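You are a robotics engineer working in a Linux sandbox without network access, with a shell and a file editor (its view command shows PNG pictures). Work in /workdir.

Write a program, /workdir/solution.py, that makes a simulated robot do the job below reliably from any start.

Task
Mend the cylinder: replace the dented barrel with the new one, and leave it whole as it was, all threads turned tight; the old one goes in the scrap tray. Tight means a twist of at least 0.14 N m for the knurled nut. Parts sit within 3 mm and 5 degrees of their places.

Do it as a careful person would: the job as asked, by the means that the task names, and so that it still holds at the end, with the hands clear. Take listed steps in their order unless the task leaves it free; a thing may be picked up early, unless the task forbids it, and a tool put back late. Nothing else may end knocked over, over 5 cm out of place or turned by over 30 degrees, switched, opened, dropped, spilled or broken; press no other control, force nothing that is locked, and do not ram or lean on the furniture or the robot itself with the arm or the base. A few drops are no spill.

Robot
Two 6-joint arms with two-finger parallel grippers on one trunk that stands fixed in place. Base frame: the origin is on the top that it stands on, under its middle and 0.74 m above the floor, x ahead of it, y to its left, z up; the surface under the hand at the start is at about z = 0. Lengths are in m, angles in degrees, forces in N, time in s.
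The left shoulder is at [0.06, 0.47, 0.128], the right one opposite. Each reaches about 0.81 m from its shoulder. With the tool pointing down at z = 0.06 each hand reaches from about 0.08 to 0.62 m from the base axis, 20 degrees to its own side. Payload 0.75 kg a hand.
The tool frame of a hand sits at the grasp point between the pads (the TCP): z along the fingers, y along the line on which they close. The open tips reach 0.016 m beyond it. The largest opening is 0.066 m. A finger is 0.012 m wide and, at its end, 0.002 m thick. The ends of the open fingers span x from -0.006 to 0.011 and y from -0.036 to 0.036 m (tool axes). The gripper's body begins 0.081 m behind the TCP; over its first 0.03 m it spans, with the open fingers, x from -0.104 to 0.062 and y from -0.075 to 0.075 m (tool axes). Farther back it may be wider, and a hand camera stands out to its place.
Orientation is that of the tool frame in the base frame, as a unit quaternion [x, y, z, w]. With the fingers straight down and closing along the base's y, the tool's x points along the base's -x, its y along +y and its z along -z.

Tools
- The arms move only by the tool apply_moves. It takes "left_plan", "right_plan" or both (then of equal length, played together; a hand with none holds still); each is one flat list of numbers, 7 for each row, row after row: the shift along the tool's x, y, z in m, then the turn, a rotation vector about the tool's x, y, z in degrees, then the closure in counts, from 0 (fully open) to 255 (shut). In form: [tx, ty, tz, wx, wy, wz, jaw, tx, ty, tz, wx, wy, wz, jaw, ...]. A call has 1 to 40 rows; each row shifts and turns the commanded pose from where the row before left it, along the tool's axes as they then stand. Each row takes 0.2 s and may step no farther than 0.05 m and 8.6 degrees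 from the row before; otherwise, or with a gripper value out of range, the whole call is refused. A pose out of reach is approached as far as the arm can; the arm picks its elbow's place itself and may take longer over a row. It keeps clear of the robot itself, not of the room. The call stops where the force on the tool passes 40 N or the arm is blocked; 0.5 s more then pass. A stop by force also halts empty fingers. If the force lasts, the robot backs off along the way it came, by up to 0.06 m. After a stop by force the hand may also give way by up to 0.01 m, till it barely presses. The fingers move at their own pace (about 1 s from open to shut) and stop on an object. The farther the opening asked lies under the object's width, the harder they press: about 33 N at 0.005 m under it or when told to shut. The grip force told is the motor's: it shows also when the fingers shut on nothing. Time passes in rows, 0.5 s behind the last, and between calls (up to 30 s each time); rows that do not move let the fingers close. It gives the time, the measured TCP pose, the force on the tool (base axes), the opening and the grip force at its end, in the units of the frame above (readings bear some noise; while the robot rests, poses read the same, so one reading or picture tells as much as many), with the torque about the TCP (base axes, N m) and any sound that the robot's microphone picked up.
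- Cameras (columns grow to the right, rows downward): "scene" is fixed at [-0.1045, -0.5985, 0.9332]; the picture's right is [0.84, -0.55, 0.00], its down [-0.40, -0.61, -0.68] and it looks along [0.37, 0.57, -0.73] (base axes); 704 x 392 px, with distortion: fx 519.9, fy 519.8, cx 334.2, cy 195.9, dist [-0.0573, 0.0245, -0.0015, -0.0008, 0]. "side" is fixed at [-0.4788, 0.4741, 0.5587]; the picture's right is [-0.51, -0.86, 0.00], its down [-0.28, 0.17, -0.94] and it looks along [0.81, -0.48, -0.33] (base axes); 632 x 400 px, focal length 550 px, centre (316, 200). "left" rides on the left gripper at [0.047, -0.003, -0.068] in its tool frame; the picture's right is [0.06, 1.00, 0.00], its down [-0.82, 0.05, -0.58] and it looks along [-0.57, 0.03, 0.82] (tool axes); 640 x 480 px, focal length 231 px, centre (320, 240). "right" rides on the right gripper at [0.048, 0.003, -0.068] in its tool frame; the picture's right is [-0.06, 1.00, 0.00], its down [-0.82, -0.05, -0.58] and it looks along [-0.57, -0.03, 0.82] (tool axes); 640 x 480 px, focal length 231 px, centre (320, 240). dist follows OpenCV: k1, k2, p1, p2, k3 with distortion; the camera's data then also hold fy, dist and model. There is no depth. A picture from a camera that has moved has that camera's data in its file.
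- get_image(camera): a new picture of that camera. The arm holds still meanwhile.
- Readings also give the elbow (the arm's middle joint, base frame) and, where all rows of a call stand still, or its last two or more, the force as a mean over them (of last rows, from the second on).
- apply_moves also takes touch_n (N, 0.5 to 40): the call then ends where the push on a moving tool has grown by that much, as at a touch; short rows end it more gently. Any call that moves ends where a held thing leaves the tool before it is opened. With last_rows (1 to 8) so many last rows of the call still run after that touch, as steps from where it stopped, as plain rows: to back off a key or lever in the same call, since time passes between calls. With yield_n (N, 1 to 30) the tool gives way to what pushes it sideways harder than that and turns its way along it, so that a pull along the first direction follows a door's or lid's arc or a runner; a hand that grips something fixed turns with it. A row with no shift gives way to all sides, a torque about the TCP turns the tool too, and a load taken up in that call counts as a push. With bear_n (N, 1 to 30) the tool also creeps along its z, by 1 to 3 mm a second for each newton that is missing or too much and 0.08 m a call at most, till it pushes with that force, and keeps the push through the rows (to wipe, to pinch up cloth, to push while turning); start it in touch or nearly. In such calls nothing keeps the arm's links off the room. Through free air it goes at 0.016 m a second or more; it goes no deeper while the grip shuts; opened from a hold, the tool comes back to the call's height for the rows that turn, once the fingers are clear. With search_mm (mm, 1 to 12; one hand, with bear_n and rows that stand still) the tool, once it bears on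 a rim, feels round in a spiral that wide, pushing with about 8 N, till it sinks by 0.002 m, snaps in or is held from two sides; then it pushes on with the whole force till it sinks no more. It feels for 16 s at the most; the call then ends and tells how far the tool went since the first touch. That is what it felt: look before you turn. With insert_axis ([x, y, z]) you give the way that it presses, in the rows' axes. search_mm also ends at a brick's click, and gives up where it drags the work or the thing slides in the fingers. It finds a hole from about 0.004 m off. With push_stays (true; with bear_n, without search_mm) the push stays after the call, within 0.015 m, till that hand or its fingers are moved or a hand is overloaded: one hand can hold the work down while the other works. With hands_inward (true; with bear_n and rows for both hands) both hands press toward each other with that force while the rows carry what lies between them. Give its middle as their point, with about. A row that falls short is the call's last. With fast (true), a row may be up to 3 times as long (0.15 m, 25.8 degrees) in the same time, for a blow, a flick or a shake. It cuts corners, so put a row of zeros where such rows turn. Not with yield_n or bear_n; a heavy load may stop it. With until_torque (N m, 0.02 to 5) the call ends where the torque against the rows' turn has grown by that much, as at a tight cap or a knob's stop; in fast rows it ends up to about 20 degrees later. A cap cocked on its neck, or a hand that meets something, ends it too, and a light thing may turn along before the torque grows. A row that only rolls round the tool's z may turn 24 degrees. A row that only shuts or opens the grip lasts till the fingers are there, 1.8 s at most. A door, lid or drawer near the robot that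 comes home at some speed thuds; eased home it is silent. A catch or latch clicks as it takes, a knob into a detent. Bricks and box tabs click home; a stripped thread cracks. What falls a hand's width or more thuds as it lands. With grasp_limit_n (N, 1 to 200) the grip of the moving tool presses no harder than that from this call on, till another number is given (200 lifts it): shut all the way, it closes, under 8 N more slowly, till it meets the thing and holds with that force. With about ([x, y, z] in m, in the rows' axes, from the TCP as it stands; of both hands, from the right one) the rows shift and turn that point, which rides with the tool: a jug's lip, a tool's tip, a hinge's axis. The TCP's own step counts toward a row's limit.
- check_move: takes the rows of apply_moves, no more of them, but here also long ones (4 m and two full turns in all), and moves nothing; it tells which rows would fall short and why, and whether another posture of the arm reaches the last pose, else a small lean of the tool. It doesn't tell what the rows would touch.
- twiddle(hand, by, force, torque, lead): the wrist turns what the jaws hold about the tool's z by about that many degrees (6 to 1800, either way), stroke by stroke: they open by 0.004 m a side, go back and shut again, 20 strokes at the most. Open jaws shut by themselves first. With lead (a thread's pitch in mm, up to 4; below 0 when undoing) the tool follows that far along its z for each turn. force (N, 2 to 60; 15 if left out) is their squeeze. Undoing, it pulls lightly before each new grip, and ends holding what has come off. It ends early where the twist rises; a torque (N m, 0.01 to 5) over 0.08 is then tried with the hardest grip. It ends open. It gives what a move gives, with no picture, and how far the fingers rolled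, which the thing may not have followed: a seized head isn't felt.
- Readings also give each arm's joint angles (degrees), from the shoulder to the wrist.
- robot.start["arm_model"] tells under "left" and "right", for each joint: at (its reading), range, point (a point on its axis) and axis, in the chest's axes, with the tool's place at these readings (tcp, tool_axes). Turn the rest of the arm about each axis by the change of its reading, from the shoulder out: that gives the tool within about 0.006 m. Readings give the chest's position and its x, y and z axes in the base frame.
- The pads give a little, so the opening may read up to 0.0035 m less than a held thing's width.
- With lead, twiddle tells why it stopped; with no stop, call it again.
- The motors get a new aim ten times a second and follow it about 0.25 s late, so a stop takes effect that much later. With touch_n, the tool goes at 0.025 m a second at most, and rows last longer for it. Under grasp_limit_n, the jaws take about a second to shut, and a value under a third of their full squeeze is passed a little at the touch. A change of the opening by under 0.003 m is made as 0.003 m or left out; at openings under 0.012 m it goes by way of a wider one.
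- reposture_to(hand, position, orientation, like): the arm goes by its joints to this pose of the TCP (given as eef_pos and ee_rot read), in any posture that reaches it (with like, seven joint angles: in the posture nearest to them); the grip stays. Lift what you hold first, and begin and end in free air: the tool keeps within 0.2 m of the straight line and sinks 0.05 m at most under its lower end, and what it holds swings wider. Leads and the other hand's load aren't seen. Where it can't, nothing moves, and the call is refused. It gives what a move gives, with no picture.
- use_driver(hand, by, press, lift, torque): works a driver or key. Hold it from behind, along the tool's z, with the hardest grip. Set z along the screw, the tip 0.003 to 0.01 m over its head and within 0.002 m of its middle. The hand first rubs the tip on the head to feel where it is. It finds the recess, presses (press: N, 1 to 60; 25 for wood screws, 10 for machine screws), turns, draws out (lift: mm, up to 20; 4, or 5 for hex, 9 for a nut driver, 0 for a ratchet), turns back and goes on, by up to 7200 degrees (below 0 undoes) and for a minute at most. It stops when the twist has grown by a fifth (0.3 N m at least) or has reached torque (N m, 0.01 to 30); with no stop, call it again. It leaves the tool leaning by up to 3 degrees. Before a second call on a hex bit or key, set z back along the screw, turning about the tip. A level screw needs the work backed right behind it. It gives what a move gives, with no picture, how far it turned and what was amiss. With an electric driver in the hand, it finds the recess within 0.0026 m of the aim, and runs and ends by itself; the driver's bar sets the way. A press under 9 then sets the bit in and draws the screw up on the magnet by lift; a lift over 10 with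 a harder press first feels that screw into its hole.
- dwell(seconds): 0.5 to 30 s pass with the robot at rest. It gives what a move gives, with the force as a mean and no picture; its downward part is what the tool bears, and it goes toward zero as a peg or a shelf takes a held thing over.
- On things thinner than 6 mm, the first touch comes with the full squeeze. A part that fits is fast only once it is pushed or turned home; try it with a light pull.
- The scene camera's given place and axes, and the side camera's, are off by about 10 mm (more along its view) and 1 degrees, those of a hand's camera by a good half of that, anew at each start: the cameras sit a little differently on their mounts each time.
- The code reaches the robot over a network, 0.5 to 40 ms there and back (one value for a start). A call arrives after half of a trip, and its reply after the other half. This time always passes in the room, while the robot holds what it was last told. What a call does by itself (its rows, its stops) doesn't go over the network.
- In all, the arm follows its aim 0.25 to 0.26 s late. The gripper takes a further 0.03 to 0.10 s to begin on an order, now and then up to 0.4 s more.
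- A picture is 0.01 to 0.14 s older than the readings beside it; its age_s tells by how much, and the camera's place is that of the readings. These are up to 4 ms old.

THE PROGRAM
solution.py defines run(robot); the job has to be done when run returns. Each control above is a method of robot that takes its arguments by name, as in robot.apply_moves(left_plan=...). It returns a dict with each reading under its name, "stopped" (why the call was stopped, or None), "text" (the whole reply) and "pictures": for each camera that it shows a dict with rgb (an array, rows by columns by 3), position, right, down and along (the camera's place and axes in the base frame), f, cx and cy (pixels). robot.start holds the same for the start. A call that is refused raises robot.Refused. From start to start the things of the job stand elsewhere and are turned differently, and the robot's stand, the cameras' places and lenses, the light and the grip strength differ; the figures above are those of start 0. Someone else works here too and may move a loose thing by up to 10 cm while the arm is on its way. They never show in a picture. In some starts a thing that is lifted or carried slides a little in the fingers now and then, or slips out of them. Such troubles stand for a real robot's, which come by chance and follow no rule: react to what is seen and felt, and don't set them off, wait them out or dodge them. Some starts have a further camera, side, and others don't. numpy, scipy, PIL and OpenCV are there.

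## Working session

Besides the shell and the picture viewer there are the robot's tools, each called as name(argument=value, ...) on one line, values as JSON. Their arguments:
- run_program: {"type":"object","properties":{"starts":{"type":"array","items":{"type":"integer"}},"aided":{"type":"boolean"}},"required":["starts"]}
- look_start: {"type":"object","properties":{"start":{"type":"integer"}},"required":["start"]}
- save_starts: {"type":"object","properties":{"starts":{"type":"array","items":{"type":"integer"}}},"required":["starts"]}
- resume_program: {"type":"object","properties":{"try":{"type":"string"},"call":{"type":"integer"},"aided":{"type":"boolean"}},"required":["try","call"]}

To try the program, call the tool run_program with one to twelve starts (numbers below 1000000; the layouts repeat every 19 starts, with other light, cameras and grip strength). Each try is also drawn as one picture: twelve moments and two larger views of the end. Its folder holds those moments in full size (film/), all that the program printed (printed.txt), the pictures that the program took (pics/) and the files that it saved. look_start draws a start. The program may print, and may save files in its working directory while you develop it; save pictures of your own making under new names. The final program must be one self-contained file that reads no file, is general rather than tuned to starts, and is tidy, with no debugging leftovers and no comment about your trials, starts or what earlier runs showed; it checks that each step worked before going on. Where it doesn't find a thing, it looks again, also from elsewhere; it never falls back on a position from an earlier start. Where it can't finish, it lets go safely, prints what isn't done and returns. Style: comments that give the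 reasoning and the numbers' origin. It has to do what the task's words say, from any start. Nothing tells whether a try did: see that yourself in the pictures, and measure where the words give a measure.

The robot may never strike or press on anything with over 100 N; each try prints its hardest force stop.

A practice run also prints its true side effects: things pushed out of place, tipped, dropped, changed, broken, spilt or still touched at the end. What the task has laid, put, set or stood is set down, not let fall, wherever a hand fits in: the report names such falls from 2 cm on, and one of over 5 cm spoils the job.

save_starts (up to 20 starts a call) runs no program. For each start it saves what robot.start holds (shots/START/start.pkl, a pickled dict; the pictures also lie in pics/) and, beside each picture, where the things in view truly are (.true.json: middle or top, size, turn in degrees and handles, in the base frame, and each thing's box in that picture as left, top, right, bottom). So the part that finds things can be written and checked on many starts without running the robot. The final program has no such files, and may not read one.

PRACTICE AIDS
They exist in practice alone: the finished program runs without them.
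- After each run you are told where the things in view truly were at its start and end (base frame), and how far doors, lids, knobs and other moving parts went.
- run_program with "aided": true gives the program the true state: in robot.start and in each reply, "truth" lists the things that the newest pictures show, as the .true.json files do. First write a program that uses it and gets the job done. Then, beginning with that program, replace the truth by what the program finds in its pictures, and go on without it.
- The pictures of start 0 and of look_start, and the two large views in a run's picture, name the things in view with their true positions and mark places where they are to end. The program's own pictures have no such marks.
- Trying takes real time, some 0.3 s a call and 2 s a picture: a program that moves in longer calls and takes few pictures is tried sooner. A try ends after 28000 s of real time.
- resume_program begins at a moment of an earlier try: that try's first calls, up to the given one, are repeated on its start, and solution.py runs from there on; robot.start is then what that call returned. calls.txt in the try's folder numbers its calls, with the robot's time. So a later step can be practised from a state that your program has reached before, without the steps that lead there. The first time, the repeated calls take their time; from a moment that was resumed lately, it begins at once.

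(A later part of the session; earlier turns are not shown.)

```bash
cd /workdir; cat src/p4*.py src/p5*.py
```

```text
# ---------------------------------------------------------------- the bench as a map

CELL = 0.005
CELLS = np.stack(np.meshgrid(np.arange(-0.25, 0.75, CELL), np.arange(-0.75, 0.75, CELL), indexing="ij"), -1)


def cell_of(points):
    index = np.rint((np.asarray(points)[..., :2] - CELLS[0, 0]) / CELL).astype(int)
    return tuple(np.moveaxis(np.clip(index, 0, np.array(CELLS.shape[:2]) - 1), -1, 0))


def footprint(T, half_x, half_y):
    """Each cell's distance from a rectangle; negative inside it."""
    beyond = abs((CELLS - T[:2, 3]) @ spin(heading(T))[:2, :2]) - (half_x, half_y)
    return np.linalg.norm(np.maximum(beyond, 0), axis=2) + np.minimum(beyond.max(2), 0)


def grow(grid, radius):
    size = 2 * round(radius / CELL) + 1
    return cv2.dilate(grid.astype(np.float32), cv2.getStructuringElement(cv2.MORPH_ELLIPSE, (size, size)))


def tint(colours):
    """Colour without brightness, as a complex number: its angle is the hue and its size the saturation."""
    r, g, b = np.moveaxis(np.log(colours + 4), -1, 0)
    return r - (g + b) / 2 + 0.866j * (g - b)


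def wood_tint(pic):
    """Most of what lies above the fingers in a hand's picture is bench."""
    tints = tint(pic.image[:pic.height * 2 // 5:2, ::2]).ravel()
    warm = tints[(abs(tints) > 0.15) & (abs(np.angle(tints) - 0.63) < 0.35)]
    return complex(np.median(warm.real), np.median(warm.imag))


def hues(colours, wood):
    """Which colours are wood, paint or metal. They are judged against the wood, as the cameras differ in saturation."""
    ratio = tint(colours) / wood
    strength, hue, lit = abs(ratio), np.degrees(np.angle(ratio)), colours.max(-1) > 40

    def near(angle, width):
        return lit & (abs(wrap(hue - angle)) < width)

    # Brass is a little yellower and much deeper than the wood; where it glares it is paler but yellower still.
    brass = near(24, 21) & (strength > 0.55) & (strength + hue / 18 > 1.7)
    return {"wood": (abs(ratio - 1.12) < 0.45) & (colours[..., 1] > 55) & ~brass, "brass": brass,
            "red": near(-36, 16) & (strength > 1.2), "blue": near(185, 35) & (strength > 0.5)}


class View:
    """A hand's picture with the camera's pose, and what the hand holds in front of it."""

    def __init__(self, hand, pic):
        self.pic, self.camera, self.wood = pic, hand.camera, hand.wood
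        self.hiding = [(hand.part.shape, hand.tool @ hand.hold)] if hand.part else []

    def hues_at(self, points):
        local = move(inv(self.camera), points)
        pixels = self.pic.project(local)
        seen = self.pic.shows(pixels) & (local[..., 2] > 0.01)
        for shape, T in self.hiding:
            seen[seen] = ~shape.hides(move(inv(T), self.camera[:3, 3]), move(inv(T), points[seen]))
        return {"seen": seen, **{name: found & seen for name, found in hues(self.pic.colours(pixels), self.wood).items()}}

    def level(self, z):
        """The colours of the map's cells at this height. Slanting views are left out, as they err too much."""
        near = np.linalg.norm(CELLS - self.camera[:2, 3], axis=2) < 1.5 * self.camera[2, 3]
        found = self.hues_at(np.dstack([CELLS, np.full(CELLS.shape[:2], z)]))
        return {name: cells & near for name, cells in found.items()}


def find_patch(views, colour, z, outside):
    """Where a flat pattern covers most of this colour and least wood: the share of it in that colour, and its pose.

    `outside(xy)` is the distance from the pattern in its own axes.
    """
    levels = [view.level(z) for view in views]
    wood, paint = (sum(level[name].astype(np.float32) for level in levels) for name in ("wood", colour))
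    evidence = ((paint - wood) / np.maximum(paint + wood, 1)).astype(np.float32)
    span = np.arange(-24, 25) * CELL
    around, best = np.stack(np.meshgrid(span, span, indexing="ij"), -1), (0.0, None)
    for yaw in range(-90, 90, 3):
        inside = np.clip(0.5 - outside(around @ spin(yaw)[:2, :2]) / CELL, 0, 1).astype(np.float32)
        score = cv2.filter2D(evidence, -1, inside / inside.sum(), borderType=cv2.BORDER_CONSTANT)
        if score.max() > best[0]:
            best = (float(score.max()), shift(*CELLS.reshape(-1, 2)[score.argmax()]) @ spin(yaw))
    return best


def outside_nuts(xy):
    return np.linalg.norm(abs(xy) - 23 * MM, axis=-1) - 10.8 * MM


def outside_tray(xy):
    return (abs(xy) - TRAY_HALF).max(-1)


def recognise(view):
    """Find the whole cylinder with a hand whose tilt is not yet known.

    The four brass heads give the top; a search through the tilts then lays the rest onto the picture.
    Returns the fit's quality and the cylinder's pose as this hand sees it.
    """
    pic, camera, top = view.pic, view.camera, shift(z=(NUT_SEAT + 20) * MM)
    things = Bench(np.eye(4)).landmarks()
    share, heads = find_patch([view], "brass", top[2, 3], outside_nuts)
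    best = (0.0, None)
    if share < 0.25:
        return best

    def fitted(T, low, spread):
        def edges_at(M):
            points, ways = visible_edges(pic, camera, moved(M @ T, things))
            high = move(inv(M @ T), points)[:, 2] > low
            return points[high], ways[high]

        return fit_pose(edges_at, pic, camera, T @ top, spread, [4, 3, 3, 2, 2, 1.5, 1.5, 1, 1, 0.8])[0] @ T

    for quarter in (0, 90):
        rough = fitted(heads @ spin(quarter), (NUT_SEAT - 1) * MM, spread_of(15, 4))
        points, ways = visible_edges(pic, inv(rough) @ camera, things)
        tilts = np.arange(-8, 8.1, 0.7)
        poses = rough @ top @ grid_of([0], [0], [-4 * MM, 0, 4 * MM], tilts, tilts, [-2, 0, 2]) @ inv(top)
        low = points[:, 2] < COVER_SEAT * MM
        if low.sum() > 30:
            for T in poses[np.argsort(-scan(pic, camera, points[low], ways[low], poses, 2))[:8]]:
                T = fitted(T, -1, spread_of(10, 3))
                best = max(best, (support(pic, camera, moved(T, things))[0], T), key=first)
    return best
# ---------------------------------------------------------------- what stands where

TALL = 0.07   # the tallest loose thing is a barrel


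class Part:
    """A loose part. Sizes in mm: `grip` is the TCP's height over its seating face, `foot` what sticks out below that."""

    def __init__(self, name, shape, seat, width, height, grip, opening=66, foot=0, square=False, play=0):
        self.name, self.shape, self.seat, self.square = name, shape, seat, square
        self.width, self.height, self.grip, self.opening, self.foot, self.play = np.array([width, height, grip, opening, foot, play]) * MM
        self.radius = self.width / (math.sqrt(2) if square else 2)
        self.pose, self.mounted, self.turn = seat, True, 0.0

    @property
    def rise(self):
        return self.pose[2, 3] - self.seat[2, 3]

    @property
    def seated(self):
        return self.mounted and self.rise < 2 * MM

    def way_out(self, T, mounted):
        """How far the part has to rise from T to be over the rods, or over any loose thing."""
        return (ROD_TOP * MM if mounted else TALL) + 15 * MM + self.foot - T[2, 3]

    def seen_at(self, T):
        """Take a pose from a picture. On the cylinder only the height is in doubt, as the rods guide every part."""
        off = inv(self.seat) @ T
        self.mounted = norm(off[:2, 3]) < 3 * MM and -3 * MM < off[2, 3] < self.play + 3 * MM and lean(T) < 5
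        self.pose = self.seat @ shift(z=max(off[2, 3], 0)) if self.mounted else pose(T[:3, 3]) @ spin(heading(T))


class Tray:
    def __init__(self, colour, rim):
        self.colour, self.rim, self.floor, self.pose = colour, rim * MM, 4 * MM, None
        self.shape = Shape().outline(*(TRAY_HALF / MM - 1.5), rim, 24)

    def find(self, views):
        """Look for the tray by its colour, then lay its rim onto the picture that shows it best."""
        share, T = find_patch(views, self.colour, self.rim / 2, outside_tray)
        if share > 0.5:
            score, fitted = max((self.fit(view, T) for view in views), key=first)
            self.pose = fitted if score > 0.6 else T

    def fit(self, view, T):
        score, T = fit_thing(view.pic, view.camera, self.shape, T, spread_of([6, 6, 0.5], [0.1, 0.1, 4]), view.hiding)
        return score, shift(*T[:2, 3]) @ spin(heading(T))

    def confirm(self, view):
        """Whether the tray is still in its place: none of what shows of its floor may be wood."""
        level, inside = view.level(self.floor), footprint(self.pose, *TRAY_HALF) < -0.01
        paint, wood = level[self.colour][inside].sum(), level["wood"][inside].sum()
        score, T = self.fit(view, self.pose)
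        if wood > 0.1 * paint:
            return False
        if score > 0.6:
            self.pose = T
        return True

    def covers(self, T, margin=0.0):
        return outside_tray(move(inv(self.pose), T[:3, 3])[:2]) < -margin


class Bench:
    """The cylinder with its parts, the trays, and a map of what the hands must keep clear of."""

    def __init__(self, stand):
        self.stand, self.origin = stand, np.eye(4)
        self.old, self.new = [Part(name, shape, stand @ shift(z=BARREL_SEAT * MM), 52.2, 70, 60, opening=63)
                              for name, shape in (("dented barrel", OLD_BARREL), ("new barrel", NEW_BARREL))]
        self.new.pose, self.new.mounted = None, False
        self.cover = Part("end cover", COVER, stand @ shift(z=COVER_SEAT * MM), 60, 22, 15, foot=5, square=True)
        self.nuts = [Part(f"nut {k + 1}", NUT, stand @ shift(x * MM, y * MM, NUT_SEAT * MM), 21.7, 20, 19, opening=31, play=THREAD)
                     for k, (x, y) in enumerate(CORNERS)]
        self.parts = [self.old, self.new, self.cover] + self.nuts
        self.scrap_tray, self.parts_tray = Tray("red", 35), Tray("blue", 16)
        self.bare = np.zeros(CELLS.shape[:2], bool)
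        self.lifted = None

    def standing(self):
        return [part for part in self.parts if part.pose is not None and part is not self.lifted]

    def trays(self):
        return [tray for tray in (self.scrap_tray, self.parts_tray) if tray.pose is not None]

    def landmarks(self):
        return [(STAND, self.stand)] + [(part.shape, part.seat) for part in self.standing() if part.seated]

    def can_take(self, part):
        """Whether the part's seat is there and not taken by another part."""
        barrels = [barrel for barrel in (self.old, self.new) if barrel.mounted and barrel is not part]
        return self.cover.mounted if part.play else bool(barrels) == (part is self.cover)

    def note(self, views):
        """Mark as bare the one big patch of wood; knots and specks of paint in it don't count, nor brown print beside it."""
        levels = [view.level(0) for view in views]
        votes = sum(ndimage.binary_opening(ndimage.binary_closing(level["wood"]), np.ones((5, 5))).astype(int) for level in levels)
        # Near the cylinder one view is enough, as most are blocked by it. Elsewhere white card can pass for wood in one.
        needed = np.where(footprint(self.stand, 0, 0) < 0.13, 0, 0.4 * sum(level["seen"].astype(int) for level in levels))
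        wood = self.bare | (votes > needed) | (footprint(self.stand, 0.05, 0.075) < 0.02)
        for tray in self.trays():
            wood |= footprint(tray.pose, *TRAY_HALF) < 0.02
        patches = ndimage.label(wood)[0]
        self.bare = ~ndimage.binary_opening(patches != patches[cell_of(self.stand[:3, 3])], np.ones((7, 7)), border_value=1)

    def skyline(self, without=None):
        """The height of what stands on each cell.

        What was never seen bare is taken to rise as steeply and as high as the leaflet, the tallest thing about.
        """
        heights = np.minimum(1.8 * CELL * ndimage.distance_transform_edt(~self.bare), 0.275)
        mast = self.origin @ shift(x=-0.14)   # the mast leans back from the robot's middle
        blocks = [(footprint(self.stand, 0.05, 0.075) < 0, 0.013), (footprint(self.stand, 0.04, 0.043) < 0, 0.046),
                  (footprint(self.stand, 0.03, 0.03) < 0, BARREL_SEAT * MM), (footprint(self.stand, *RODS[:2]) < 0, RODS[2]),
                  (footprint(self.origin, 0, 0) < 0.05, 0.08), (footprint(mast, 0.12, 0) < 0.03, 0.6)]
        blocks += [(abs(footprint(tray.pose, *TRAY_HALF) + 0.002) < 0.004, tray.rim) for tray in self.trays()]
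        blocks += [(footprint(part.pose, 0, 0) < part.radius, part.pose[2, 3] + part.height)
                   for part in self.standing() if part is not without]
        for cells, top in blocks:
            heights = np.maximum(heights, cells * top)
        return heights

    def on_floor(self, part, T):
        """The part's pose when it stands on the bench or in a tray at T."""
        z = max([0.0] + [tray.floor for tray in self.trays() if tray.covers(T)])
        return shift(*T[:2, 3], z + part.foot) @ spin(heading(T))

    def sight(self, view, part, T, around=0):
        """How well a view shows the part upright near T, and its pose there. It may be so many mm farther off."""
        others = [(STAND, self.stand)] + [(other.shape, other.pose) for other in self.standing() if other is not part] + view.hiding
        spread = spread_of([4, 4, 1.5], [0.5, 0.5, 5 if part.square else 0.01])
        best = fit_thing(view.pic, view.camera, part.shape, T, spread, others)
        points, ways = visible_edges(view.pic, inv(T) @ view.camera, [(part.shape, np.eye(4))], moved(inv(T), others))
        if around and best[0] < 0.8 and len(points) > 20:
            shifts = np.arange(-around, around + 0.1, 1.0) * MM
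            poses = T @ grid_of(shifts, shifts, [0], [0], [0], range(-12, 13, 3) if part.square else [0])
            for T in poses[np.argsort(-scan(view.pic, view.camera, points, ways, poses, 2))[:3]]:
                best = max(best, fit_thing(view.pic, view.camera, part.shape, T, spread, others), key=first)
        return best

    def search(self, views, part):
        """Look for a part that stands anywhere on the bench. Returns how well the views show it, and its pose."""
        taken = (footprint(self.stand, 0.05, 0.075) < 0) | (grow(self.bare, 0.03) == 0)
        for other in self.standing():
            if other is not part:
                taken |= footprint(other.pose, 0, 0) < other.width / 2
        turns = [spin(yaw) for yaw in (range(-45, 45, 10) if part.square else [0])]
        turns = np.array(turns) if part.pose is None else spin(heading(part.pose)) @ np.array(turns)
        top = part.shape.points[:, 2] > part.height - 3 * MM
        points, ways = part.shape.points[top][::2], part.shape.ways[top][::2]
        best = (0.0, None)
        for view in views:
            pic = view.pic
            pixels = np.stack(np.meshgrid(np.arange(0, pic.width, 3), np.arange(0, pic.height, 3)), -1).reshape(-1, 2)
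            xy = pic.on_level(view.camera, pixels[pic.shows(pixels)], part.foot + part.height)[:, :2]
            xy = xy[(np.linalg.norm(xy - view.camera[:2, 3], axis=1) < 1.3 * view.camera[2, 3]) & ~taken[cell_of(xy)]]
            poses = np.repeat(turns[None], len(xy), 0)
            poses[:, :, :2, 3], poses[:, :, 2, 3] = xy[:, None], part.foot
            poses = poses.reshape(-1, 4, 4)
            scores = scan(pic, view.camera, points, ways, poses, 2)
            for _ in range(4):
                T = poses[scores.argmax()]
                scores[np.linalg.norm(poses[:, :2, 3] - T[:2, 3], axis=1) < part.radius] = 0
                T = self.sight(view, part, self.on_floor(part, T))[1]
                fits = sorted((self.sight(other, part, T) for other in views), key=first)[-2:]
                best = max(best, (sum(map(first, fits)) / len(fits), self.on_floor(part, fits[-1][1])), key=first)
        return best
```

```bash
cd /workdir; cat src/p6*.py; cat dev.py ed.py build.py an3.py
```

```text
# ---------------------------------------------------------------- choosing grasps, spots and routes

TURNS = np.arange(0, 360, 5)
SPINS = np.array([spin(turn) for turn in TURNS])
# Tilts about the line on which the fingers close: to reach farther, or past the cylinder. A nut is turned with the least.
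TILTS, LEANS = (0, 6, -6, 10, -10, 15, -15, 25, -25, 35, -35, 45, -45), range(-12, 13)
MARGINS = {0: math.inf, 5: 4.0, 10: 3.0, 20: 1.0, 30: 0.3}   # what it costs to come nearer than so many mm to anything


def lattice(xs, ys, zs):
    return np.array([(x, y, z) for x in xs for y in ys for z in zs]) * MM


# The gripper from the front is a cross (data sheet and pictures of it): the rail and the bar behind it, the camera on
# one side and a spare housing on the other. The wrist follows.
BODY = np.r_[lattice((-22, -7, 7, 22), range(-75, 76, 15), [-72]), lattice((-35, 35), range(-39, 40, 13), [-85]),
             lattice((38, 52, 66), (-15, 0, 15), [-54]), lattice(range(-104, -47, 14), (-22, -7, 7, 22), (-81, -125)),
             lattice((-35, 35), (-30, 0, 30), range(-230, -100, 25))]
FINGER = np.r_[lattice((-2, 8), (0, 2), [16]), lattice((-8, 12), (0, 9), [0]), lattice((-14, 15), (2, 16), [-17]),
               lattice((-21, 0, 22), (4, 19), [-30]), lattice((-27, -9, 9, 27), (6, 21), [-43])]


def hand_points(gap):
    finger = FINGER + [0, gap / 2, 0]
    return np.r_[finger, finger * [1, -1, 1], BODY]


def carried(tools, points):
    return points @ tools[:, :3, :3].transpose(0, 2, 1) + tools[:, None, :3, 3]


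def padded(skyline, mm):
    heights = grow(skyline, mm * MM)
    return heights + (heights > 0.005) * min(mm, 15) * MM


def headroom(skyline, points):
    """How far each set of points could sink before one of them meets the skyline."""
    return (points[..., 2] - skyline[cell_of(points)]).min(1)


def wrist_from_shoulder(hand, tools):
    return tools[:, :3, 3] - hand.hand_length * tools[:, :3, 2] - hand.shoulder


class Planner:
    """Plans for one part on the bench as it now stands. A grasp is the tool's pose in the part's frame."""

    def __init__(self, bench, part=None):
        self.bench, self.part = bench, part
        self.skyline = bench.skyline(without=part)
        # The map is too coarse for grasps close beside the rods, so their distance is reckoned apart.
        no_rods = np.where(self.skyline == RODS[2], BARREL_SEAT * MM, self.skyline)
        self.padded = {mm: padded(no_rods, mm) for mm in MARGINS}

    def costs(self, hand, T, mounted, grasp):
        """How awkward each of TURNS is for holding the part at T and lifting it clear."""
        part = self.part
        tools = T @ SPINS @ grasp
        wrist = wrist_from_shoulder(hand, tools)
        slack = hand.arm_length - np.linalg.norm(wrist + part.way_out(T, mounted) * UP, axis=1)
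        roll = abs(wrap(np.degrees(np.arctan2(tools[:, 1, 1], tools[:, 0, 1]) - np.arctan2(wrist[:, 1], wrist[:, 0])) - 90))
        cost = np.maximum(0.05 - slack, 0) / 0.015 + roll / 150
        cost[(slack < 0.012) | (roll > 158) | (np.linalg.norm(wrist[:, :2], axis=1) < 0.16)] = math.inf
        if move(tools[0], BODY)[:, 2].min() < 0.015:
            cost[:] = math.inf
        cost[hand.waist_for(wrist) > WAIST - math.radians(0.3 if mounted and part.play else 0.8)] = math.inf
        if part.square or mounted and not part.play:
            cost[TURNS % 90 != 0] = math.inf
        # Squared up to the cylinder, the fingers pass between the rods more closely than the map can tell.
        fit = np.isfinite(cost)
        points = carried(tools[fit], BODY if mounted else hand_points(part.opening))
        for mm, price in MARGINS.items():
            cost[fit] += np.where(headroom(self.padded[mm], points) < 0, price, 0)
        beyond = np.maximum(abs(move(inv(self.bench.stand), points)) - RODS, 0)
        gap = np.linalg.norm(beyond, axis=2).min(1)
        cost[fit] += np.where(gap < 3 * MM, math.inf, np.maximum(0.04 / np.maximum(gap, MM) - 1.3, 0))
        return cost

    def placing(self, hand, grasp, turn, goals):
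        """The cost and the pose of the best way to put the part at one of the goals; the cover keeps its turn."""
        best = (math.inf, None)
        for rank, goal in enumerate(goals):
            cost = self.costs(hand, goal, goal is self.part.seat, grasp) + 0.04 * rank
            k = turn // 5 if self.part.square else cost.argmin()
            best = min(best, (cost[k], goal @ SPINS[k]), key=first)
        return best

    def taking(self, hands, T, mounted, goals):
        """The cost, the hand, the turn and the grasp of the best way to take the part from T, and on to one of the goals."""
        part, best = self.part, (math.inf, None, None, None)
        on_thread = mounted and part.play
        for rank, hand in enumerate(hands):
            for tilt in LEANS if on_thread else TILTS:
                grasp = shift(z=part.grip) @ FLIP @ pose(axes=rot([0, math.radians(tilt), 0]))
                cost = self.costs(hand, T, mounted, grasp) + abs(tilt) / (3 if on_thread else 12) + rank
                for k in np.argsort(cost)[:4 if part.square else 1]:
                    if cost[k] < best[0]:
                        onward = self.placing(hand, grasp, TURNS[k], goals)[0] if goals else 0
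                        best = min(best, (cost[k] + onward, hand, TURNS[k], grasp), key=first)
        return best

    def spots(self, hands, near, count, spacing):
        """Places where the part can stand with room for the fingers, those nearest to `near` first; nuts go into the parts tray."""
        bench, part = self.bench, self.part
        free = CELL * ndimage.distance_transform_edt(self.skyline < 0.005) > part.radius + 0.026
        free &= CELL * ndimage.distance_transform_edt(self.skyline < 0.1) > 0.085
        free &= np.any([(abs(footprint(pose(hand.shoulder), 0, 0) - 0.36) < 0.17)
                        & (hand.waist_for(CELLS - hand.shoulder[:2]) < WAIST - math.radians(2)) for hand in hands], axis=0)
        free &= footprint(bench.scrap_tray.pose, *TRAY_HALF) > 0
        spots, distance = [], footprint(near, 0, 0)
        if part.play and bench.parts_tray.pose is not None:
            slots = [bench.parts_tray.pose @ shift(1.35 * x * MM, 1.2 * y * MM) for x, y in CORNERS]
            spots = [bench.on_floor(part, T) for T in slots if free[cell_of(T[:3, 3])]]
            if spots:
                return spots
        while free.any() and len(spots) < count:
            T = shift(*CELLS.reshape(-1, 2)[np.where(free, distance, math.inf).argmin()]) @ spin(heading(part.seat))
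            spots.append(bench.on_floor(part, T))
            free &= footprint(T, 0, 0) > spacing
        return spots

    def transfer(self, hands, goals):
        """The hand, turn and grasp for the next leg, and that leg's goals: a stop on the way, if no one grasp serves both ends."""
        part = self.part
        best = (*self.taking(hands, part.pose, part.mounted, goals), goals)
        if best[0] > 7:
            for stop in self.spots(hands, part.pose, 80, 0.03):
                leg = self.taking(hands, part.pose, part.mounted, [stop])
                if leg[0] + 2 < best[0]:
                    best = min(best, (leg[0] + 2 + self.taking(hands, stop, False, goals[:3])[0], *leg[1:], [stop]), key=first)
        if best[1] is None:
            raise Trouble(f"no hand can move the {part.name} from where it is")
        return best[1:]

    def route(self, hand, T):
        """Tool poses from over the hand's place to over T, high enough to clear everything yet within reach."""
        points = hand_points(hand.gap)
        if hand.part:
            foot = Shape().circle(0, 0, -hand.part.foot / MM, hand.part.radius / MM, 16).points
            points = np.r_[points, move(hand.hold, foot)]
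        # Any loose thing may have been moved into the way.
        skyline = np.maximum(padded(self.skyline, 20), TALL + 10 * MM)
        straight = hand.line_to(T, 0.02)
        share = np.linspace(0, 1, len(straight))
        inward = hand.shoulder[:2] - straight[:, :2, 3].mean(0)
        for bow in (0, 0.04, 0.08, 0.12, 0.16):
            tools = straight.copy()
            tools[:, :2, 3] += np.outer(4 * bow * share * (1 - share), inward / norm(inward))
            z, wrist = tools[:, 2, 3], wrist_from_shoulder(hand, tools)
            lowest = ndimage.maximum_filter1d(z - headroom(skyline, carried(tools, points)), 3)
            highest = z - wrist[:, 2] + np.sqrt(np.maximum((hand.arm_length - 0.004) ** 2 - (wrist[:, :2] ** 2).sum(1), 0))
            if (lowest < np.minimum(highest, 0.36)).all():
                tools[:, 2, 3] = np.maximum(np.minimum(np.maximum(z, lowest.max()), highest - 0.03), lowest)
                return tools
        raise Trouble(f"the {hand.name} hand has no clear way to {np.round(T[:3, 3], 3)}")
"""dev harness: logs every step of core.Job into log.txt, checkpoints before each step"""
from dh import *
import core,traceback,functools
LOG=None;ROB=None
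def log(*a):
    print(ROB.n,'t%.0f'%(ROB.log[-1][3].get('t',0) if ROB.log and 't' in ROB.log[-1][3] else ROB.t),*a,file=LOG,flush=True)
def fmt(T): d=untwist(T);return '[%.1f %.1f %.1f|%.1f %.1f %.1f]'%(*(d[:3]*1e3),*np.degrees(d[3:]))
def xy(T): return '(%.3f %.3f %.4f %d)'%(*T[:3,3],heading(T))
def hook(cls,name,before=None,after=None):
    f=getattr(cls,name)
    @functools.wraps(f)
    def g(s,*a,**k):
        c=before(s,*a,**k) if before else None
        r=f(s,*a,**k)
        if after: after(s,r,c,*a,**k)
        return r
    setattr(cls,name,g)
def short(a): return {k:v for k,v in a.items() if 'plan' not in k}
def setup(robot):
    global LOG,ROB
    LOG=open('log.txt','w');ROB=robot;robot.t=0
    def call_after(s,r,c,rows,aim,**k):
        robot.t=s.reply['t']
        if r: log('  TWIST',s.name,k,'roll %.0f'%s.roll,'Mz %.2f'%s.torque)
        snd=[l for l in s.reply['text'].split('\n') if 'sound' in l or 'thud' in l or 'crack' in l or 'click' in l]
        if snd: log('  SOUND',snd)
    hook(Hand,'call',None,call_after)
    hook(Hand,'locate',lambda s,*a:s.tool,lambda s,r,c,*a:s.score and log('   locate',s.name,r,'%.2f'%s.score,fmt(inv(c)@s.tool)))
    hook(Hand,'settle',lambda s,*a,**k:robot.n,lambda s,r,c,T,*a,**k:(not r or robot.n-c>5) and log('   settle',r,robot.n-c,fmt(inv(T)@s.tool)))
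    hook(Job,'check_hold',lambda s,h,p:h.hold,lambda s,r,c,h,p:log('   hold %.2f'%h.hold_score,fmt(h.hold@inv(c)),h.gap))
    hook(Job,'confirm',lambda s,p,v:p.pose,lambda s,r,c,p,v:log('   confirm',p.name,r,'%.2f'%p.score,fmt(inv(c)@p.pose) if c is not None else '',p.mounted,'rise %.1f'%(p.rise*1e3) if p.mounted else xy(p.pose)))
    hook(Job,'take',lambda s,h,p,t,g:log(' TAKE',p.name,h.name,'turn',t,'tilt %.0f'%lean(g),xy(p.pose)),lambda s,r,c,h,*a:log(' taken',h.gap,h.reply[h.name+'_gripper_force']))
    hook(Job,'put',lambda s,h,w,stop=None:log(' PUT',h.part.name,w,'via' if stop else ''))
    hook(Job,'line_up',None,lambda s,r,c,h,T,w:log('  lined',fmt(inv(T)@h.tool@h.hold)))
    hook(Hand,'feel_to',lambda s,*a:robot.n,lambda s,r,c,T,st:log('  felt %.1f'%(r*1e3),robot.n-c,'off',np.round((s.tool-T)[:3,3]*1e3,1)))
    robot.moves=[]
    hook(Hand,'follow',lambda s,p:(s.q,s.aim,s.middle),lambda s,r,c,p:robot.moves.append((robot.n,s.name,*c,np.array(p),s.q,s.aim,bool(s.part))))
    hook(Hand,'roll_to',None,lambda s,r,c,roll,jaw,step=23.9,**k:jaw==SHUT and abs(roll)==SWING and log('    stroke %d %.2f gap %.4f'%(s.roll,s.torque,s.gap)))
    hook(Job,'survey',lambda s,h:log(' SURVEY'),lambda s,r,c,h:log(' surveyed',[xy(t.pose) for t in s.bench.trays()],xy(s.bench.stand),xy(s.bench.origin)))
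    hook(Bench,'search',None,lambda s,r,c,v,p:log('  search',p.name,'%.2f'%r[0],r[1] is not None and xy(r[1])))
    hook(Tray,'confirm',lambda s,v:s.pose,lambda s,r,c,v:log('   tray',s.colour,r,fmt(inv(c)@s.pose)))
    hook(Job,'tighten',None,lambda s,r,c,h,n,f:log('  tighten',r,'fric %.2f'%f,np.round(getattr(n,'torques',[]),2),h.gap,h.reply[h.name+'_gripper_force']))
    hook(Job,'recover',lambda s:log(' RECOVER',s.hands[0].gap))
    hook(Job,'place_hand',None,lambda s,r,c,h,p:log('   place',h.name,h in s.placed,'soft %.1f'%h.softness))
    def step(s,p,w):
        k=12-len(s.steps);log('STEP',k,p.name,w)
        keep=robot.log;robot.log=[];pickle.dump((robot,s),open('step%d.pkl'%k,'wb'));robot.log=keep
    hook(Job,'persist',step)
    def pr(*a): log('SAY',*a);print(robot.n,*a)
    core.print=pr
def go(robot,resume=None):
    if resume: robot,job=load(resume,robot)
    else: robot=Spy(robot);job=Job(robot)
    setup(robot)
    try: job.mend();log('END')
    except Exception as e:
        log(traceback.format_exc());print('FAIL',robot.n,repr(e),traceback.format_exc().split('\n')[-5:-3])
    finally: pickle.dump(robot.log,open('calls.pkl','wb'));pickle.dump(robot.moves,open('moves.pkl','wb'))
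def sub(path,old,new,count=1):
    s=open(path).read()
    assert s.count(old)>=1,(path,old)
    assert count!=1 or s.count(old)==1,(path,old,s.count(old))
    open(path,'w').write(s.replace(old,new))
def between(path,a,b,new):
    s=open(path).read()
    i=s.index(a);j=s.index(b,i) if b else len(s)
    open(path,'w').write(s[:i]+new+s[j:])
P0,P1,P2,P3,P4,P5,P6,P7=sorted(__import__('glob').glob('/workdir/src/p*.py'))[:8]
import glob
src='\n\n'.join(open(f).read().rstrip('\n')+'\n' for f in sorted(glob.glob('/workdir/src/p*.py')))
open('/workdir/core.py','w').write(src)
from dh import *
import sys
def show(run,a,b,hand=None,text=False):
    L=pickle.load(open(f'/workdir/runs/{run}/calls.pkl','rb'))
    for n,k,arg,r in L:
        if not a<=n<=b: continue
        if k!='apply_moves': print(n,k,arg);continue
        h='left' if 'left_plan' in arg else 'right'
        rows=np.array(arg[h+'_plan']).reshape(-1,7)
        T=np.eye(4)
        for row in rows: T=T@twist(np.r_[row[:3],np.radians(row[3:6])])
        d=untwist(T)
        print(n,h[0],'t%.1f'%r['t'],len(rows),{k:v for k,v in arg.items() if 'plan' not in k},'sum',np.round(d[:3]*1e3,1),np.round(np.degrees(d[3:]),1),'pos',np.round(np.array(r[h+'_eef_pos'])*1e3,1),'q',np.array(r[h+'_joint angles'])[[0,1,3,4,5,6]],'F',r[h+'_force'],(r['stopped'] or '')[:30])
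        if text: print('     ',brief(r)[:600])
if __name__=='__main__': show(sys.argv[1],int(sys.argv[2]),int(sys.argv[3]),text=len(sys.argv)>4)
```

```bash
cd /workdir; cat src/p7*.py
```

```text
# ---------------------------------------------------------------- the job

ASIDE, SCRAP, SEAT = "to one side", "into the scrap tray", "onto the cylinder"
# Where each hand looks over its half of the bench from: x, y to its own side, and its turn. HIGH clears the leaflet.
LOOKOUTS, PARKING, HIGH = [(0.21, 0.07, 0), (0.19, 0.15, 150), (0.14, 0.24, -20), (0.28, 0.3, -45), (0.3, 0.14, 0)], (0.3, 0.47, 0), 0.32
SWING = 168                           # a stroke goes this far either way, of the wrist's 175 degrees
STROKE = 2 * SWING / 360 * MM         # how far one stroke moves a nut
TIGHT = 0.20                          # N m: the 0.14 asked for, plus twice the noise of the torque reading


def upright(x, y, z, yaw):
    return shift(x, y, z) @ spin(yaw) @ FLIP


class Job:
    def __init__(self, robot):
        self.hands = [Hand(robot, name) for name in ("right", "left")]   # the hand last used comes first
        self.bench, self.placed, self.parked = None, set(), set()
        self.steps = []

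    # -- getting about

    def travel(self, hand, T):
        """Up, across and down, each as a move of its own, so that the trailing arm cuts no corner."""
        tools = Planner(self.bench).route(hand, T)
        if tools[0][2, 3] > hand.tool[2, 3] + 4 * MM:
            hand.go(tools[0])
        hand.go_through(tools[1:])
        if abs(tools[-1][2, 3] - T[2, 3]) > 4 * MM:
            hand.go(T)

    def go_high(self, hand, x, y, yaw):
        T = hand.base @ upright(x, y * hand.side, HIGH, yaw * hand.side)
        if hand.tool[2, 3] > HIGH - 0.025 or self.bench is None:
            hand.go(T, 0.035)
        else:
            self.travel(hand, T)

    def park(self, hand):
        if hand not in self.parked:
            self.go_high(hand, *PARKING)
            self.parked.add(hand)

    def use(self, hand):
        """Only one hand is over the work at a time."""
        self.hands.sort(key=lambda other: other is not hand)
        self.park(self.hands[1])
        self.parked.discard(hand)

    # -- looking

    def look(self, hand):
        """A new view. It also brings up to date where the hand is, and how a held part sits in the fingers."""
        pic = hand.picture()
        if hand.part:
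            self.check_hold(hand, pic)
        if hand in self.placed:
            hand.locate(pic, self.bench.landmarks(), View(hand, pic).hiding)
        else:
            self.place_hand(hand, pic)
        return View(hand, pic)

    def place_hand(self, hand, pic):
        """Tie a hand to the cylinder for the first time. The first hand to see it fixes where it stands on the map."""
        score, seen = recognise(View(hand, pic))
        if score < 0.68:
            return
        if self.bench is None:
            self.bench = Bench(shift(*move(seen, [0, 0, NUT_SEAT * MM])[:2]) @ spin(heading(seen)))
        if abs(wrap(heading(seen) - heading(self.bench.stand))) > 90:
            seen = seen @ spin(180)
        hand.correct(pic, self.bench.landmarks(), [], seen @ inv(self.bench.stand))
        self.placed.add(hand)

    def check_hold(self, hand, pic):
        """A held part can slide along the pads and pitch between them, but hardly move in any other way."""
        part = hand.part
        if not hand.grips(part):
            raise Trouble(f"the {part.name} has slipped out of the fingers")
        spread = spread_of([2, 0.5, 2], [0.5, 2, 0.5])
        best = fit_thing(pic, hand.mount, part.shape, hand.hold, spread, pivot=np.eye(4))
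        if best[0] < 0.85:
            slides = np.arange(-12, 12.1, 1.2) * MM
            holds = grid_of(slides, [0], slides, [0], np.arange(-20, 21, 2), [0]) @ hand.hold
            points, ways = visible_edges(pic, inv(hand.hold) @ hand.mount, [(part.shape, np.eye(4))])
            for hold in holds[np.argsort(-scan(pic, hand.mount, points[::2], ways[::2], holds, 2))[:3]]:
                score, hold = fit_thing(pic, hand.mount, part.shape, hold, spread, pivot=np.eye(4))
                best = max(best, (score - 0.03, hold), key=first)
        hand.hold_score = best[0]
        if best[0] > 0.55:
            hand.hold = best[1]

    def survey(self, hands):
        """Views from all lookouts of these hands; the trays and the map are brought up to date."""
        views = []
        for hand in list(hands):
            self.use(hand)
            own = []
            for lookout in 2 * LOOKOUTS:
                if len(own) < len(LOOKOUTS):
                    self.go_high(hand, *lookout)
                    view = self.look(hand)
                    own += [view] * (hand in self.placed)
            if not own:
                raise Trouble(f"the {hand.name} camera does not find the cylinder")
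            views += own
        self.bench.origin = twist(np.mean([untwist(hand.base) for hand in self.placed], axis=0))
        self.bench.scrap_tray.find(views)
        self.bench.parts_tray.find(views)
        self.bench.note(views)
        return views

    def confirm(self, part, views):
        """Whether a part shows where it was last seen, or on its seat."""
        guesses = [] if part.pose is None else [(part.pose, 0 if part.mounted else 12)]
        if self.bench.can_take(part):
            guesses += [(part.seat @ shift(z=rise), 0) for rise in np.arange(0, part.play + 1e-6, 3 * MM)]
        score, T = max([(0.0, None)] + [self.bench.sight(view, part, *guess) for guess in guesses for view in views], key=first)
        part.score = score
        if score > 0.6:
            part.seen_at(T)
        return score > 0.6

    def hunt(self, part, views=()):
        """Find a part that is not where it was: with the hand at work, then also with the other."""
        views = list(views)
        for hand in list(self.hands):
            views += self.survey([hand])
            if self.confirm(part, views):
                return
            score, T = self.bench.search(views, part)
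            if score > 0.7:
                part.seen_at(T)
                return
        raise Trouble(f"the {part.name} is nowhere to be seen")

    # -- taking and putting

    def reach_for(self, hand, part, grasp):
        """Bring the open fingers round a part, looking at it on the way down."""
        self.use(hand)
        hand.ajar, hand.axis = jaw_for(part.opening), (part.pose @ grasp)[:3, 2]
        hand.set_jaw(hand.ajar)
        planned, over = part.pose, part.height - part.grip + TIP + 7 * MM
        height = max(part.way_out(part.pose, part.mounted), over)
        self.travel(hand, shift(z=height) @ planned @ grasp)
        while True:
            view = self.look(hand)
            if not self.confirm(part, [view]) or norm(part.pose[:3, 3] - planned[:3, 3]) > 15 * MM:
                raise Missing(part, view)
            if height < over + 10 * MM:
                break
            height = over
            hand.go(shift(z=height) @ part.pose @ grasp)
        hand.settle(shift(z=height) @ part.pose @ grasp, 1.2 * MM, 4 * MM, 1.5)
        if hand.feel_to(part.pose @ grasp, 6 * MM) > 2.5 * MM:
            raise Trouble(f"the fingers touched something on their way to the {part.name}")
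        hand.settle(part.pose @ grasp, 0.7 * MM)

    def take(self, hand, part, turn, grasp):
        self.reach_for(hand, part, spin(turn) @ grasp)
        if part.mounted and part.play:
            self.unscrew(hand, part)
        else:
            hand.set_jaw(SHUT)
        if not hand.grips(part):
            raise Trouble(f"the fingers did not close on the {part.name}")
        if part.mounted and hand.feel_to(part.pose @ shift(z=10 * MM) @ spin(turn) @ grasp, 5 * MM) > 5 * MM:
            raise Trouble(f"the {part.name} does not come off")
        hand.part, hand.hold, self.bench.lifted, part.turn = part, inv(grasp), part, turn
        hand.go(part.pose @ shift(z=part.way_out(part.pose, part.mounted)) @ spin(turn) @ grasp, 0.006 if part.mounted else 0.012)
        self.look(hand)

    def goals(self, part, where, hands):
        if where == SEAT:
            return [part.seat]
        if where == SCRAP:
            return [self.bench.on_floor(part, self.bench.scrap_tray.pose)]
        # On the arm's own side of the cylinder, and far enough from it for the gripper's body to turn.
        towards = (hands[0].shoulder - self.bench.stand[:3, 3]) * [1, 1, 0]
        return Planner(self.bench, part).spots(hands, pose(0.17 * towards / norm(towards)) @ self.bench.stand, 30, 0.02)

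    def put(self, hand, where, stop=None):
        """Carry the held part to its place (or to a stop on the way there), lower it till it touches, and let go."""
        part, bench = hand.part, self.bench
        for _ in range(3):
            goals = stop or self.goals(part, where, [hand])
            goal = Planner(bench, part).placing(hand, inv(hand.hold), part.turn, goals)[1]
            if goal is None:
                break
            mounted = goals[0] is part.seat
            self.travel(hand, shift(z=part.way_out(goal, mounted)) @ goal @ inv(hand.hold))
            view = self.look(hand)
            if not all(tray.confirm(view) for tray in bench.trays() if tray.covers(goal)):
                self.survey([hand])
            elif self.fit_on(hand, goal) if mounted else self.set_down(hand, goal):
                return self.let_go(hand)
        raise Trouble(f"the {part.name} does not go {where}")

    def line_up(self, hand, T, within):
        """Bring the held part to T by eye."""
        hand.feel_to(T @ inv(hand.hold), 10 * MM)
        for _ in range(4):
            self.look(hand)
            before = hand.q
            if hand.settle(T @ inv(hand.hold), within, point=hand.hold) and norm(hand.q - before) < 0.004:
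                break

    def fit_on(self, hand, goal):
        """Each part is lined up just over what guides it: the rods' tips and, for a barrel, then the piston."""
        part = hand.part
        self.line_up(hand, shift(z=(ROD_TOP + 4) * MM - goal[2, 3]) @ goal, (0.35 if part.play else 0.5) * MM)
        if goal[2, 3] < PISTON_TOP * MM:
            self.line_up(hand, shift(z=(PISTON_TOP + 4) * MM - goal[2, 3]) @ goal, 0.4 * MM)
        return hand.feel_to(shift(z=part.play - 1.5 * MM) @ goal @ inv(hand.hold), 5 * MM) < 3.5 * MM

    def set_down(self, hand, goal):
        hand.go(shift(z=15 * MM) @ goal @ inv(hand.hold), 0.006)
        self.look(hand)
        hand.settle(shift(z=15 * MM) @ goal @ inv(hand.hold), 1.5 * MM, 4 * MM, 1.0, hand.hold)
        return hand.feel_to(shift(z=-1.5 * MM) @ goal @ inv(hand.hold), 3.5 * MM) < 6 * MM

    def let_go(self, hand):
        part = hand.part
        part.seen_at(hand.tool @ hand.hold @ spin(-part.turn))
        hand.part = self.bench.lifted = None
        self.back_off(hand, part)

    def back_off(self, hand, part):
        """Open the fingers, rise till they are over the part, and see how it stands."""
        hand.set_jaw(hand.ajar)
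        hand.go(shift(z=part.height - part.grip + TIP + 10 * MM) @ hand.tool, 0.008)
        view = self.look(hand)
        if not self.confirm(part, [view]):
            raise Missing(part, view)

    def arrived(self, part, where):
        if where == SCRAP:
            return self.bench.scrap_tray.covers(part.pose, part.radius - 5 * MM)
        return part.mounted == (where == SEAT)

    def bring(self, part, where):
        """Move a part, in two legs if need be."""
        for _ in range(3):
            if self.arrived(part, where):
                return
            goals = self.goals(part, where, self.hands[:1] if part.play else self.hands)
            hand, turn, grasp, leg = Planner(self.bench, part).transfer(self.hands, goals)
            self.take(hand, part, turn, grasp)
            self.put(hand, where, None if leg is goals else leg)
        raise Trouble(f"the {part.name} does not stay where it is put")

    # -- the nuts

    def regrip(self, hand, nut, rise, roll):
        """Swing the opened fingers back round the nut, and centre them on it again."""
        hand.roll_to(roll, hand.ajar)
        axes = hand.tool[:3, :3]
        hand.settle(pose(move(nut.seat, (rise + nut.grip) * UP), rot(np.cross(axes[:, 2], hand.axis)) @ axes), 0.9 * MM, 2 * MM, 1.0)

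    def unscrew(self, hand, nut):
        """Ends holding the nut as the fingers came, with the nut resting loose on its rod. A turn too many does no harm."""
        roll = hand.roll
        for rise in np.arange(nut.rise - 1.5 * MM if nut.rise > 2 * MM else 0, nut.play + 0.45 * MM, STROKE):
            self.regrip(hand, nut, min(rise + STROKE / 2, nut.play), SWING)
            hand.roll_to(-SWING, SHUT)
            nut.pose = nut.seat @ shift(z=min(rise + STROKE, nut.play))
        self.regrip(hand, nut, nut.play, roll)
        hand.set_jaw(SHUT)

    def screw_down(self, hand, nut):
        """Quick strokes while the nut is well off its seat, then slow ones, which a rise in torque ends in time."""
        idle = []   # what the torque reads from the wrist's own friction
        for rise in min(nut.rise, nut.play) - STROKE * np.arange(10):
            self.regrip(hand, nut, max(rise - STROKE / 2, 0), -SWING)
            quick = rise > 1.8 * STROKE
            if not hand.roll_to(SWING, SHUT, 23.9 if quick else 9, until_torque=0.12 if quick else 0.08):
                idle.append(hand.torque)
            elif self.tighten(hand, nut, float(np.clip(np.median(idle or [0.04]), 0, 0.08))):
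                return
        raise Trouble(f"{nut.name} does not come tight")

    def tighten(self, hand, nut, friction):
        """Steps of 3 degrees add about 0.04 N m each, so the thread gets little more than it needs."""
        torques = []
        while len(torques) < 12 or (len(torques) < 30 and max(torques) > 0.1):
            if hand.roll > SWING:
                self.regrip(hand, nut, 0, 0)
            hand.roll_to(hand.roll + 3, SHUT)
            torques.append(hand.torque - friction)
            # A weak grip slips short of TIGHT; four readings well over what is asked are then as sure as two over TIGHT.
            if min(([0] + torques)[-2:]) > TIGHT or sum(torque > 0.165 for torque in torques) >= 4:
                nut.torques = torques
                return hand.grips(nut)
        return False

    def fasten(self, nut):
        self.bring(nut, SEAT)
        _, hand, turn, grasp = Planner(self.bench, nut).taking(self.hands, nut.pose, True, [])
        if hand is None:
            raise Trouble(f"no hand reaches {nut.name}")
        self.reach_for(hand, nut, spin(turn) @ grasp)
        self.screw_down(hand, nut)
        nut.pose = nut.seat
        self.back_off(hand, nut)
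        if not nut.seated:
            self.bring(nut, ASIDE)
            raise Trouble(f"{nut.name} jammed before it was down")

    # -- the whole

    def recover(self):
        """Set down what the hand still holds, or else draw the fingers up out of the work."""
        hand = self.hands[0]
        if hand.part and hand.grips(hand.part):
            try:
                return self.put(hand, ASIDE)
            except Trouble:
                if hand.part and hand.grips(hand.part):
                    raise
        lost, hand.part, self.bench.lifted = hand.part, None, None
        hand.set_jaw(hand.ajar)
        if hand.tool[2, 3] < 0.21:
            hand.go(shift(z=0.02) @ hand.tool, 0.008)
        if lost:
            lost.pose, lost.mounted = self.bench.on_floor(lost, hand.tool @ hand.hold @ spin(-lost.turn)), False

    def persist(self, part, where):
        """Try a step till it works, finding the part anew after each mishap."""
        views = None
        for _ in range(6):
            try:
                if views is not None:
                    self.recover()
                    self.hunt(part, views)
                return self.fasten(part) if part.play and where == SEAT else self.bring(part, where)
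            except Trouble as trouble:
                print(f"{trouble}; looking again")
                views = getattr(trouble, "views", [])
        raise Trouble(f"gave up on the {part.name}")

    def get_bearings(self):
        for hand in self.hands:
            hand.picture()
            hand.anchor()
        for _ in range(2):
            views = self.survey(self.hands)
            score, T = self.bench.search(views, self.bench.new)
            if score > 0.7 and self.bench.scrap_tray.pose is not None:
                self.bench.new.seen_at(T)
                self.hands.sort(key=lambda hand: norm(hand.shoulder - self.bench.stand[:3, 3]))
                return
        raise Trouble("the new barrel or the scrap tray is nowhere to be seen")

    def mend(self):
        if self.bench is None:
            self.get_bearings()
            bench = self.bench
            self.steps = [(part, ASIDE) for part in bench.nuts + [bench.cover]] + [(bench.old, SCRAP)]
            self.steps += [(part, SEAT) for part in [bench.new, bench.cover] + bench.nuts]
        while self.steps:
            self.persist(*self.steps[0])
            self.steps.pop(0)
        for hand in self.hands:
            self.park(hand)
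```

```bash
cd /workdir; grep -n "STEP\|SAY" runs/021_start0/log.txt; awk '/STEP 8/,/STEP 9/' runs/021_start0/log.txt | grep -v "stroke" | head -120 | cut -c1-150
```

```text
11:26 t61 STEP 0 nut 1 to one side
33:75 t168 STEP 1 nut 2 to one side
55:135 t280 STEP 2 nut 3 to one side
77:189 t387 STEP 3 nut 4 to one side
100:243 t493 STEP 4 end cover to one side
118:281 t537 STEP 5 dented barrel into the scrap tray
126:308 t575 SAY stopped in row 13 (right hand): the held thing left the tool; the commanded pose is now the measured one; looking again
141:350 t634 SAY stopped in row 6 (right hand): the held thing left the tool; the commanded pose is now the measured one; looking again
163:398 t706 STEP 6 new barrel onto the cylinder
195:469 t782 STEP 7 end cover onto the cylinder
221:523 t835 STEP 8 nut 1 onto the cylinder
253:579 t893 SAY the nut 1 does not go onto the cylinder; looking again
301:678 t1077 STEP 9 nut 2 onto the cylinder
347:787 t1179 SAY the nut 2 does not go onto the cylinder; looking again
401:938 t1401 STEP 10 nut 3 onto the cylinder
405:944 t1409 SAY the nut 3 is not where it was; looking again
467:1102 t1653 STEP 11 nut 4 onto the cylinder
523 t835 STEP 8 nut 1 onto the cylinder
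523 t835  TAKE nut 1 left turn 290 tilt 0 (0.283 0.355 0.0046 45)
528 t843    confirm nut 1 True 0.99 [1.5 -1.6 -0.5|0.0 0.0 0.0] False (0.285 0.355 0.0041 45)
530 t845    confirm nut 1 True 0.94 [-0.1 0.2 0.2|0.0 0.0 -0.0] False (0.285 0.355 0.0043 45)
534 t849   felt 0.0 4 off [0.9 0.2 0.1]
538 t853    hold 0.95 [-0.9 0.0 -1.0|-0.1 -0.7 -0.0] 0.0203
538 t853  taken 0.0203 32.7
538 t853  PUT nut 1 onto the cylinder 
541 t859    hold 0.96 [0.1 -0.0 -0.2|-0.1 0.4 -0.0] 0.0203
541 t859    locate left True 0.86 [1.2 -0.1 -0.2|-0.0 -0.3 0.0]
542 t860   felt 0.0 1 off [ 1.3 -0.5 -2.6]
543 t860    hold 0.96 [-0.0 -0.0 0.0|-0.0 -0.2 -0.0] 0.0203
543 t860    locate left True 0.87 [0.2 0.0 -0.3|-0.0 -0.1 0.0]
551 t868    settle True 8 [-0.1 -0.1 0.3|0.2 0.4 -0.0]
552 t868    hold 0.97 [-0.0 0.0 0.1|-0.0 0.1 -0.0] 0.0203
552 t868    locate left True 0.84 [0.5 -0.1 -0.3|-0.0 -0.1 -0.0]
552 t868   lined [0.1 -0.3 -0.4|-0.2 0.4 0.0]
556 t872   felt 4.9 4 off [ 0.9 -1.3  4.9]
559 t874    hold 0.85 [-1.1 0.0 -0.5|-0.1 9.1 0.0] 0.0201
559 t874    locate left True 0.88 [0.6 0.2 0.2|0.0 -0.2 0.0]
561 t876   felt 0.0 2 off [0.3 0.6 0.3]
562 t876    hold 0.91 [-0.1 0.0 0.1|-0.0 0.1 0.0] 0.0201
562 t876    locate left True 0.84 [0.6 -0.2 -0.2|-0.0 -0.2 0.0]
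562 t876   lined [-0.0 0.2 0.4|0.1 -0.4 -0.0]
567 t882   felt 4.2 5 off [ 0.6 -2.1  4.2]
570 t884    hold 0.74 [-2.7 0.0 0.4|-0.1 11.7 0.0] 0.0201
570 t884    locate left True 0.86 [0.7 -0.0 0.0|0.0 -0.1 -0.1]
573 t888   felt 0.0 3 off [ 0.3 -0.7  0.8]
574 t888    hold 0.87 [0.6 -0.0 -0.9|-0.2 0.5 0.1] 0.0201
574 t888    locate left True 0.83 [0.8 -0.0 -0.0|-0.0 -0.2 0.0]
574 t888   lined [0.1 -0.0 1.2|0.1 0.4 -0.0]
579 t893   felt 4.8 5 off [ 0.9 -1.9  4.8]
579 t893 SAY the nut 1 does not go onto the cylinder; looking again
579 t893  RECOVER 0.0201
579 t893  PUT nut 1 to one side 
583 t900    hold 0.98 [-1.1 0.0 -0.1|0.1 5.3 -0.0] 0.0201
583 t900    tray blue True [0.1 2.1 0.0|0.0 0.0 -0.0]
585 t903    hold 0.93 [0.5 -0.1 -0.7|-0.0 0.4 0.0] 0.0201
591 t909   felt 5.1 6 off [ 1.7 -0.3  5.1]
594 t911    confirm nut 1 True 0.91 [6.3 -0.9 -1.9|0.0 0.0 -0.0] False (0.290 0.362 0.0057 61)
594 t911  SURVEY
597 t920    locate left True 0.91 [0.8 0.5 -0.2|0.2 -0.0 -0.1]
599 t927    locate left True 0.83 [-0.1 -0.9 0.8|-0.0 0.2 -0.0]
601 t933    locate left True 0.85 [0.4 -0.5 0.2|0.0 0.1 0.1]
603 t937    locate left True 0.81 [0.7 -0.5 -0.6|-0.0 0.0 0.1]
605 t940    locate left True 0.90 [0.8 -0.0 0.5|0.2 0.0 -0.0]
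605 t940  surveyed ['(0.327 -0.174 0.0000 -77)', '(0.258 0.392 0.0000 -88)'] (0.240 0.063 0.0000 1) (0.006 -0.015 0.0000 0)
605 t940    confirm nut 1 True 1.00 [-1.3 -0.3 -0.3|0.0 0.0 0.0] False (0.290 0.360 0.0054 61)
605 t940  TAKE nut 1 left turn 280 tilt 0 (0.290 0.360 0.0054 61)
609 t947    confirm nut 1 True 0.99 [1.9 -0.2 -1.1|0.0 0.0 0.0] False (0.291 0.362 0.0044 61)
611 t948    confirm nut 1 True 0.96 [-0.3 0.0 -0.0|0.0 0.0 0.0] False (0.291 0.362 0.0043 61)
615 t953   felt 0.0 4 off [ 0.4 -0.3  0.4]
618 t956    hold 0.89 [0.4 0.0 -0.0|-0.1 -0.8 -0.0] 0.0207
618 t956  taken 0.0207 33.2
618 t956  PUT nut 1 onto the cylinder 
621 t962    hold 0.90 [0.0 -0.0 0.1|0.0 0.6 0.0] 0.0207
621 t962    locate left True 0.87 [0.8 -0.1 -0.1|0.0 -0.3 0.0]
622 t963   felt 0.0 1 off [ 0.8 -1.  -2.6]
623 t963    hold 0.97 [-0.0 0.0 0.0|-0.0 0.1 0.0] 0.0207
623 t963    locate left True 0.87 [0.1 0.0 -0.5|-0.0 -0.1 -0.0]
629 t968    hold 0.92 [0.2 -0.0 -0.3|0.0 -0.4 -0.0] 0.0207
629 t968    locate left True 0.86 [0.3 -0.1 -0.0|-0.0 -0.0 0.0]
629 t968   lined [0.1 -0.2 0.0|-0.1 -0.5 0.1]
632 t971   felt 0.0 3 off [0.3 0.5 1.4]
635 t974    locate left True 0.78 [0.6 -0.0 -0.1|0.1 -0.2 0.0]
635 t974    confirm nut 1 True 0.89 [0.0 0.0 -0.6|0.0 0.0 0.0] True rise 5.3
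640 t978    locate left True 0.79 [0.3 0.1 -0.3|-0.0 -0.1 0.0]
640 t978    confirm nut 1 True 0.86 [0.0 0.0 -0.4|0.0 0.0 0.0] True rise 4.9
644 t982   felt 0.0 4 off [ 1.  -0.8 -1.5]
665 t1063   TWIST left {'until_torque': 0.08} roll 29 Mz -0.10
675 t1074   tighten True fric 0.05 [0.09 0.07 0.05 0.09 0.12 0.18 0.16 0.18 0.22 0.21] 0.0201 33.4
678 t1077    locate left True 0.80 [1.0 -0.1 -0.7|-0.1 0.0 -0.4]
678 t1077    confirm nut 1 True 0.92 [0.0 0.0 0.8|0.0 0.0 0.0] True rise 0.8
678 t1077 STEP 9 nut 2 onto the cylinder
```

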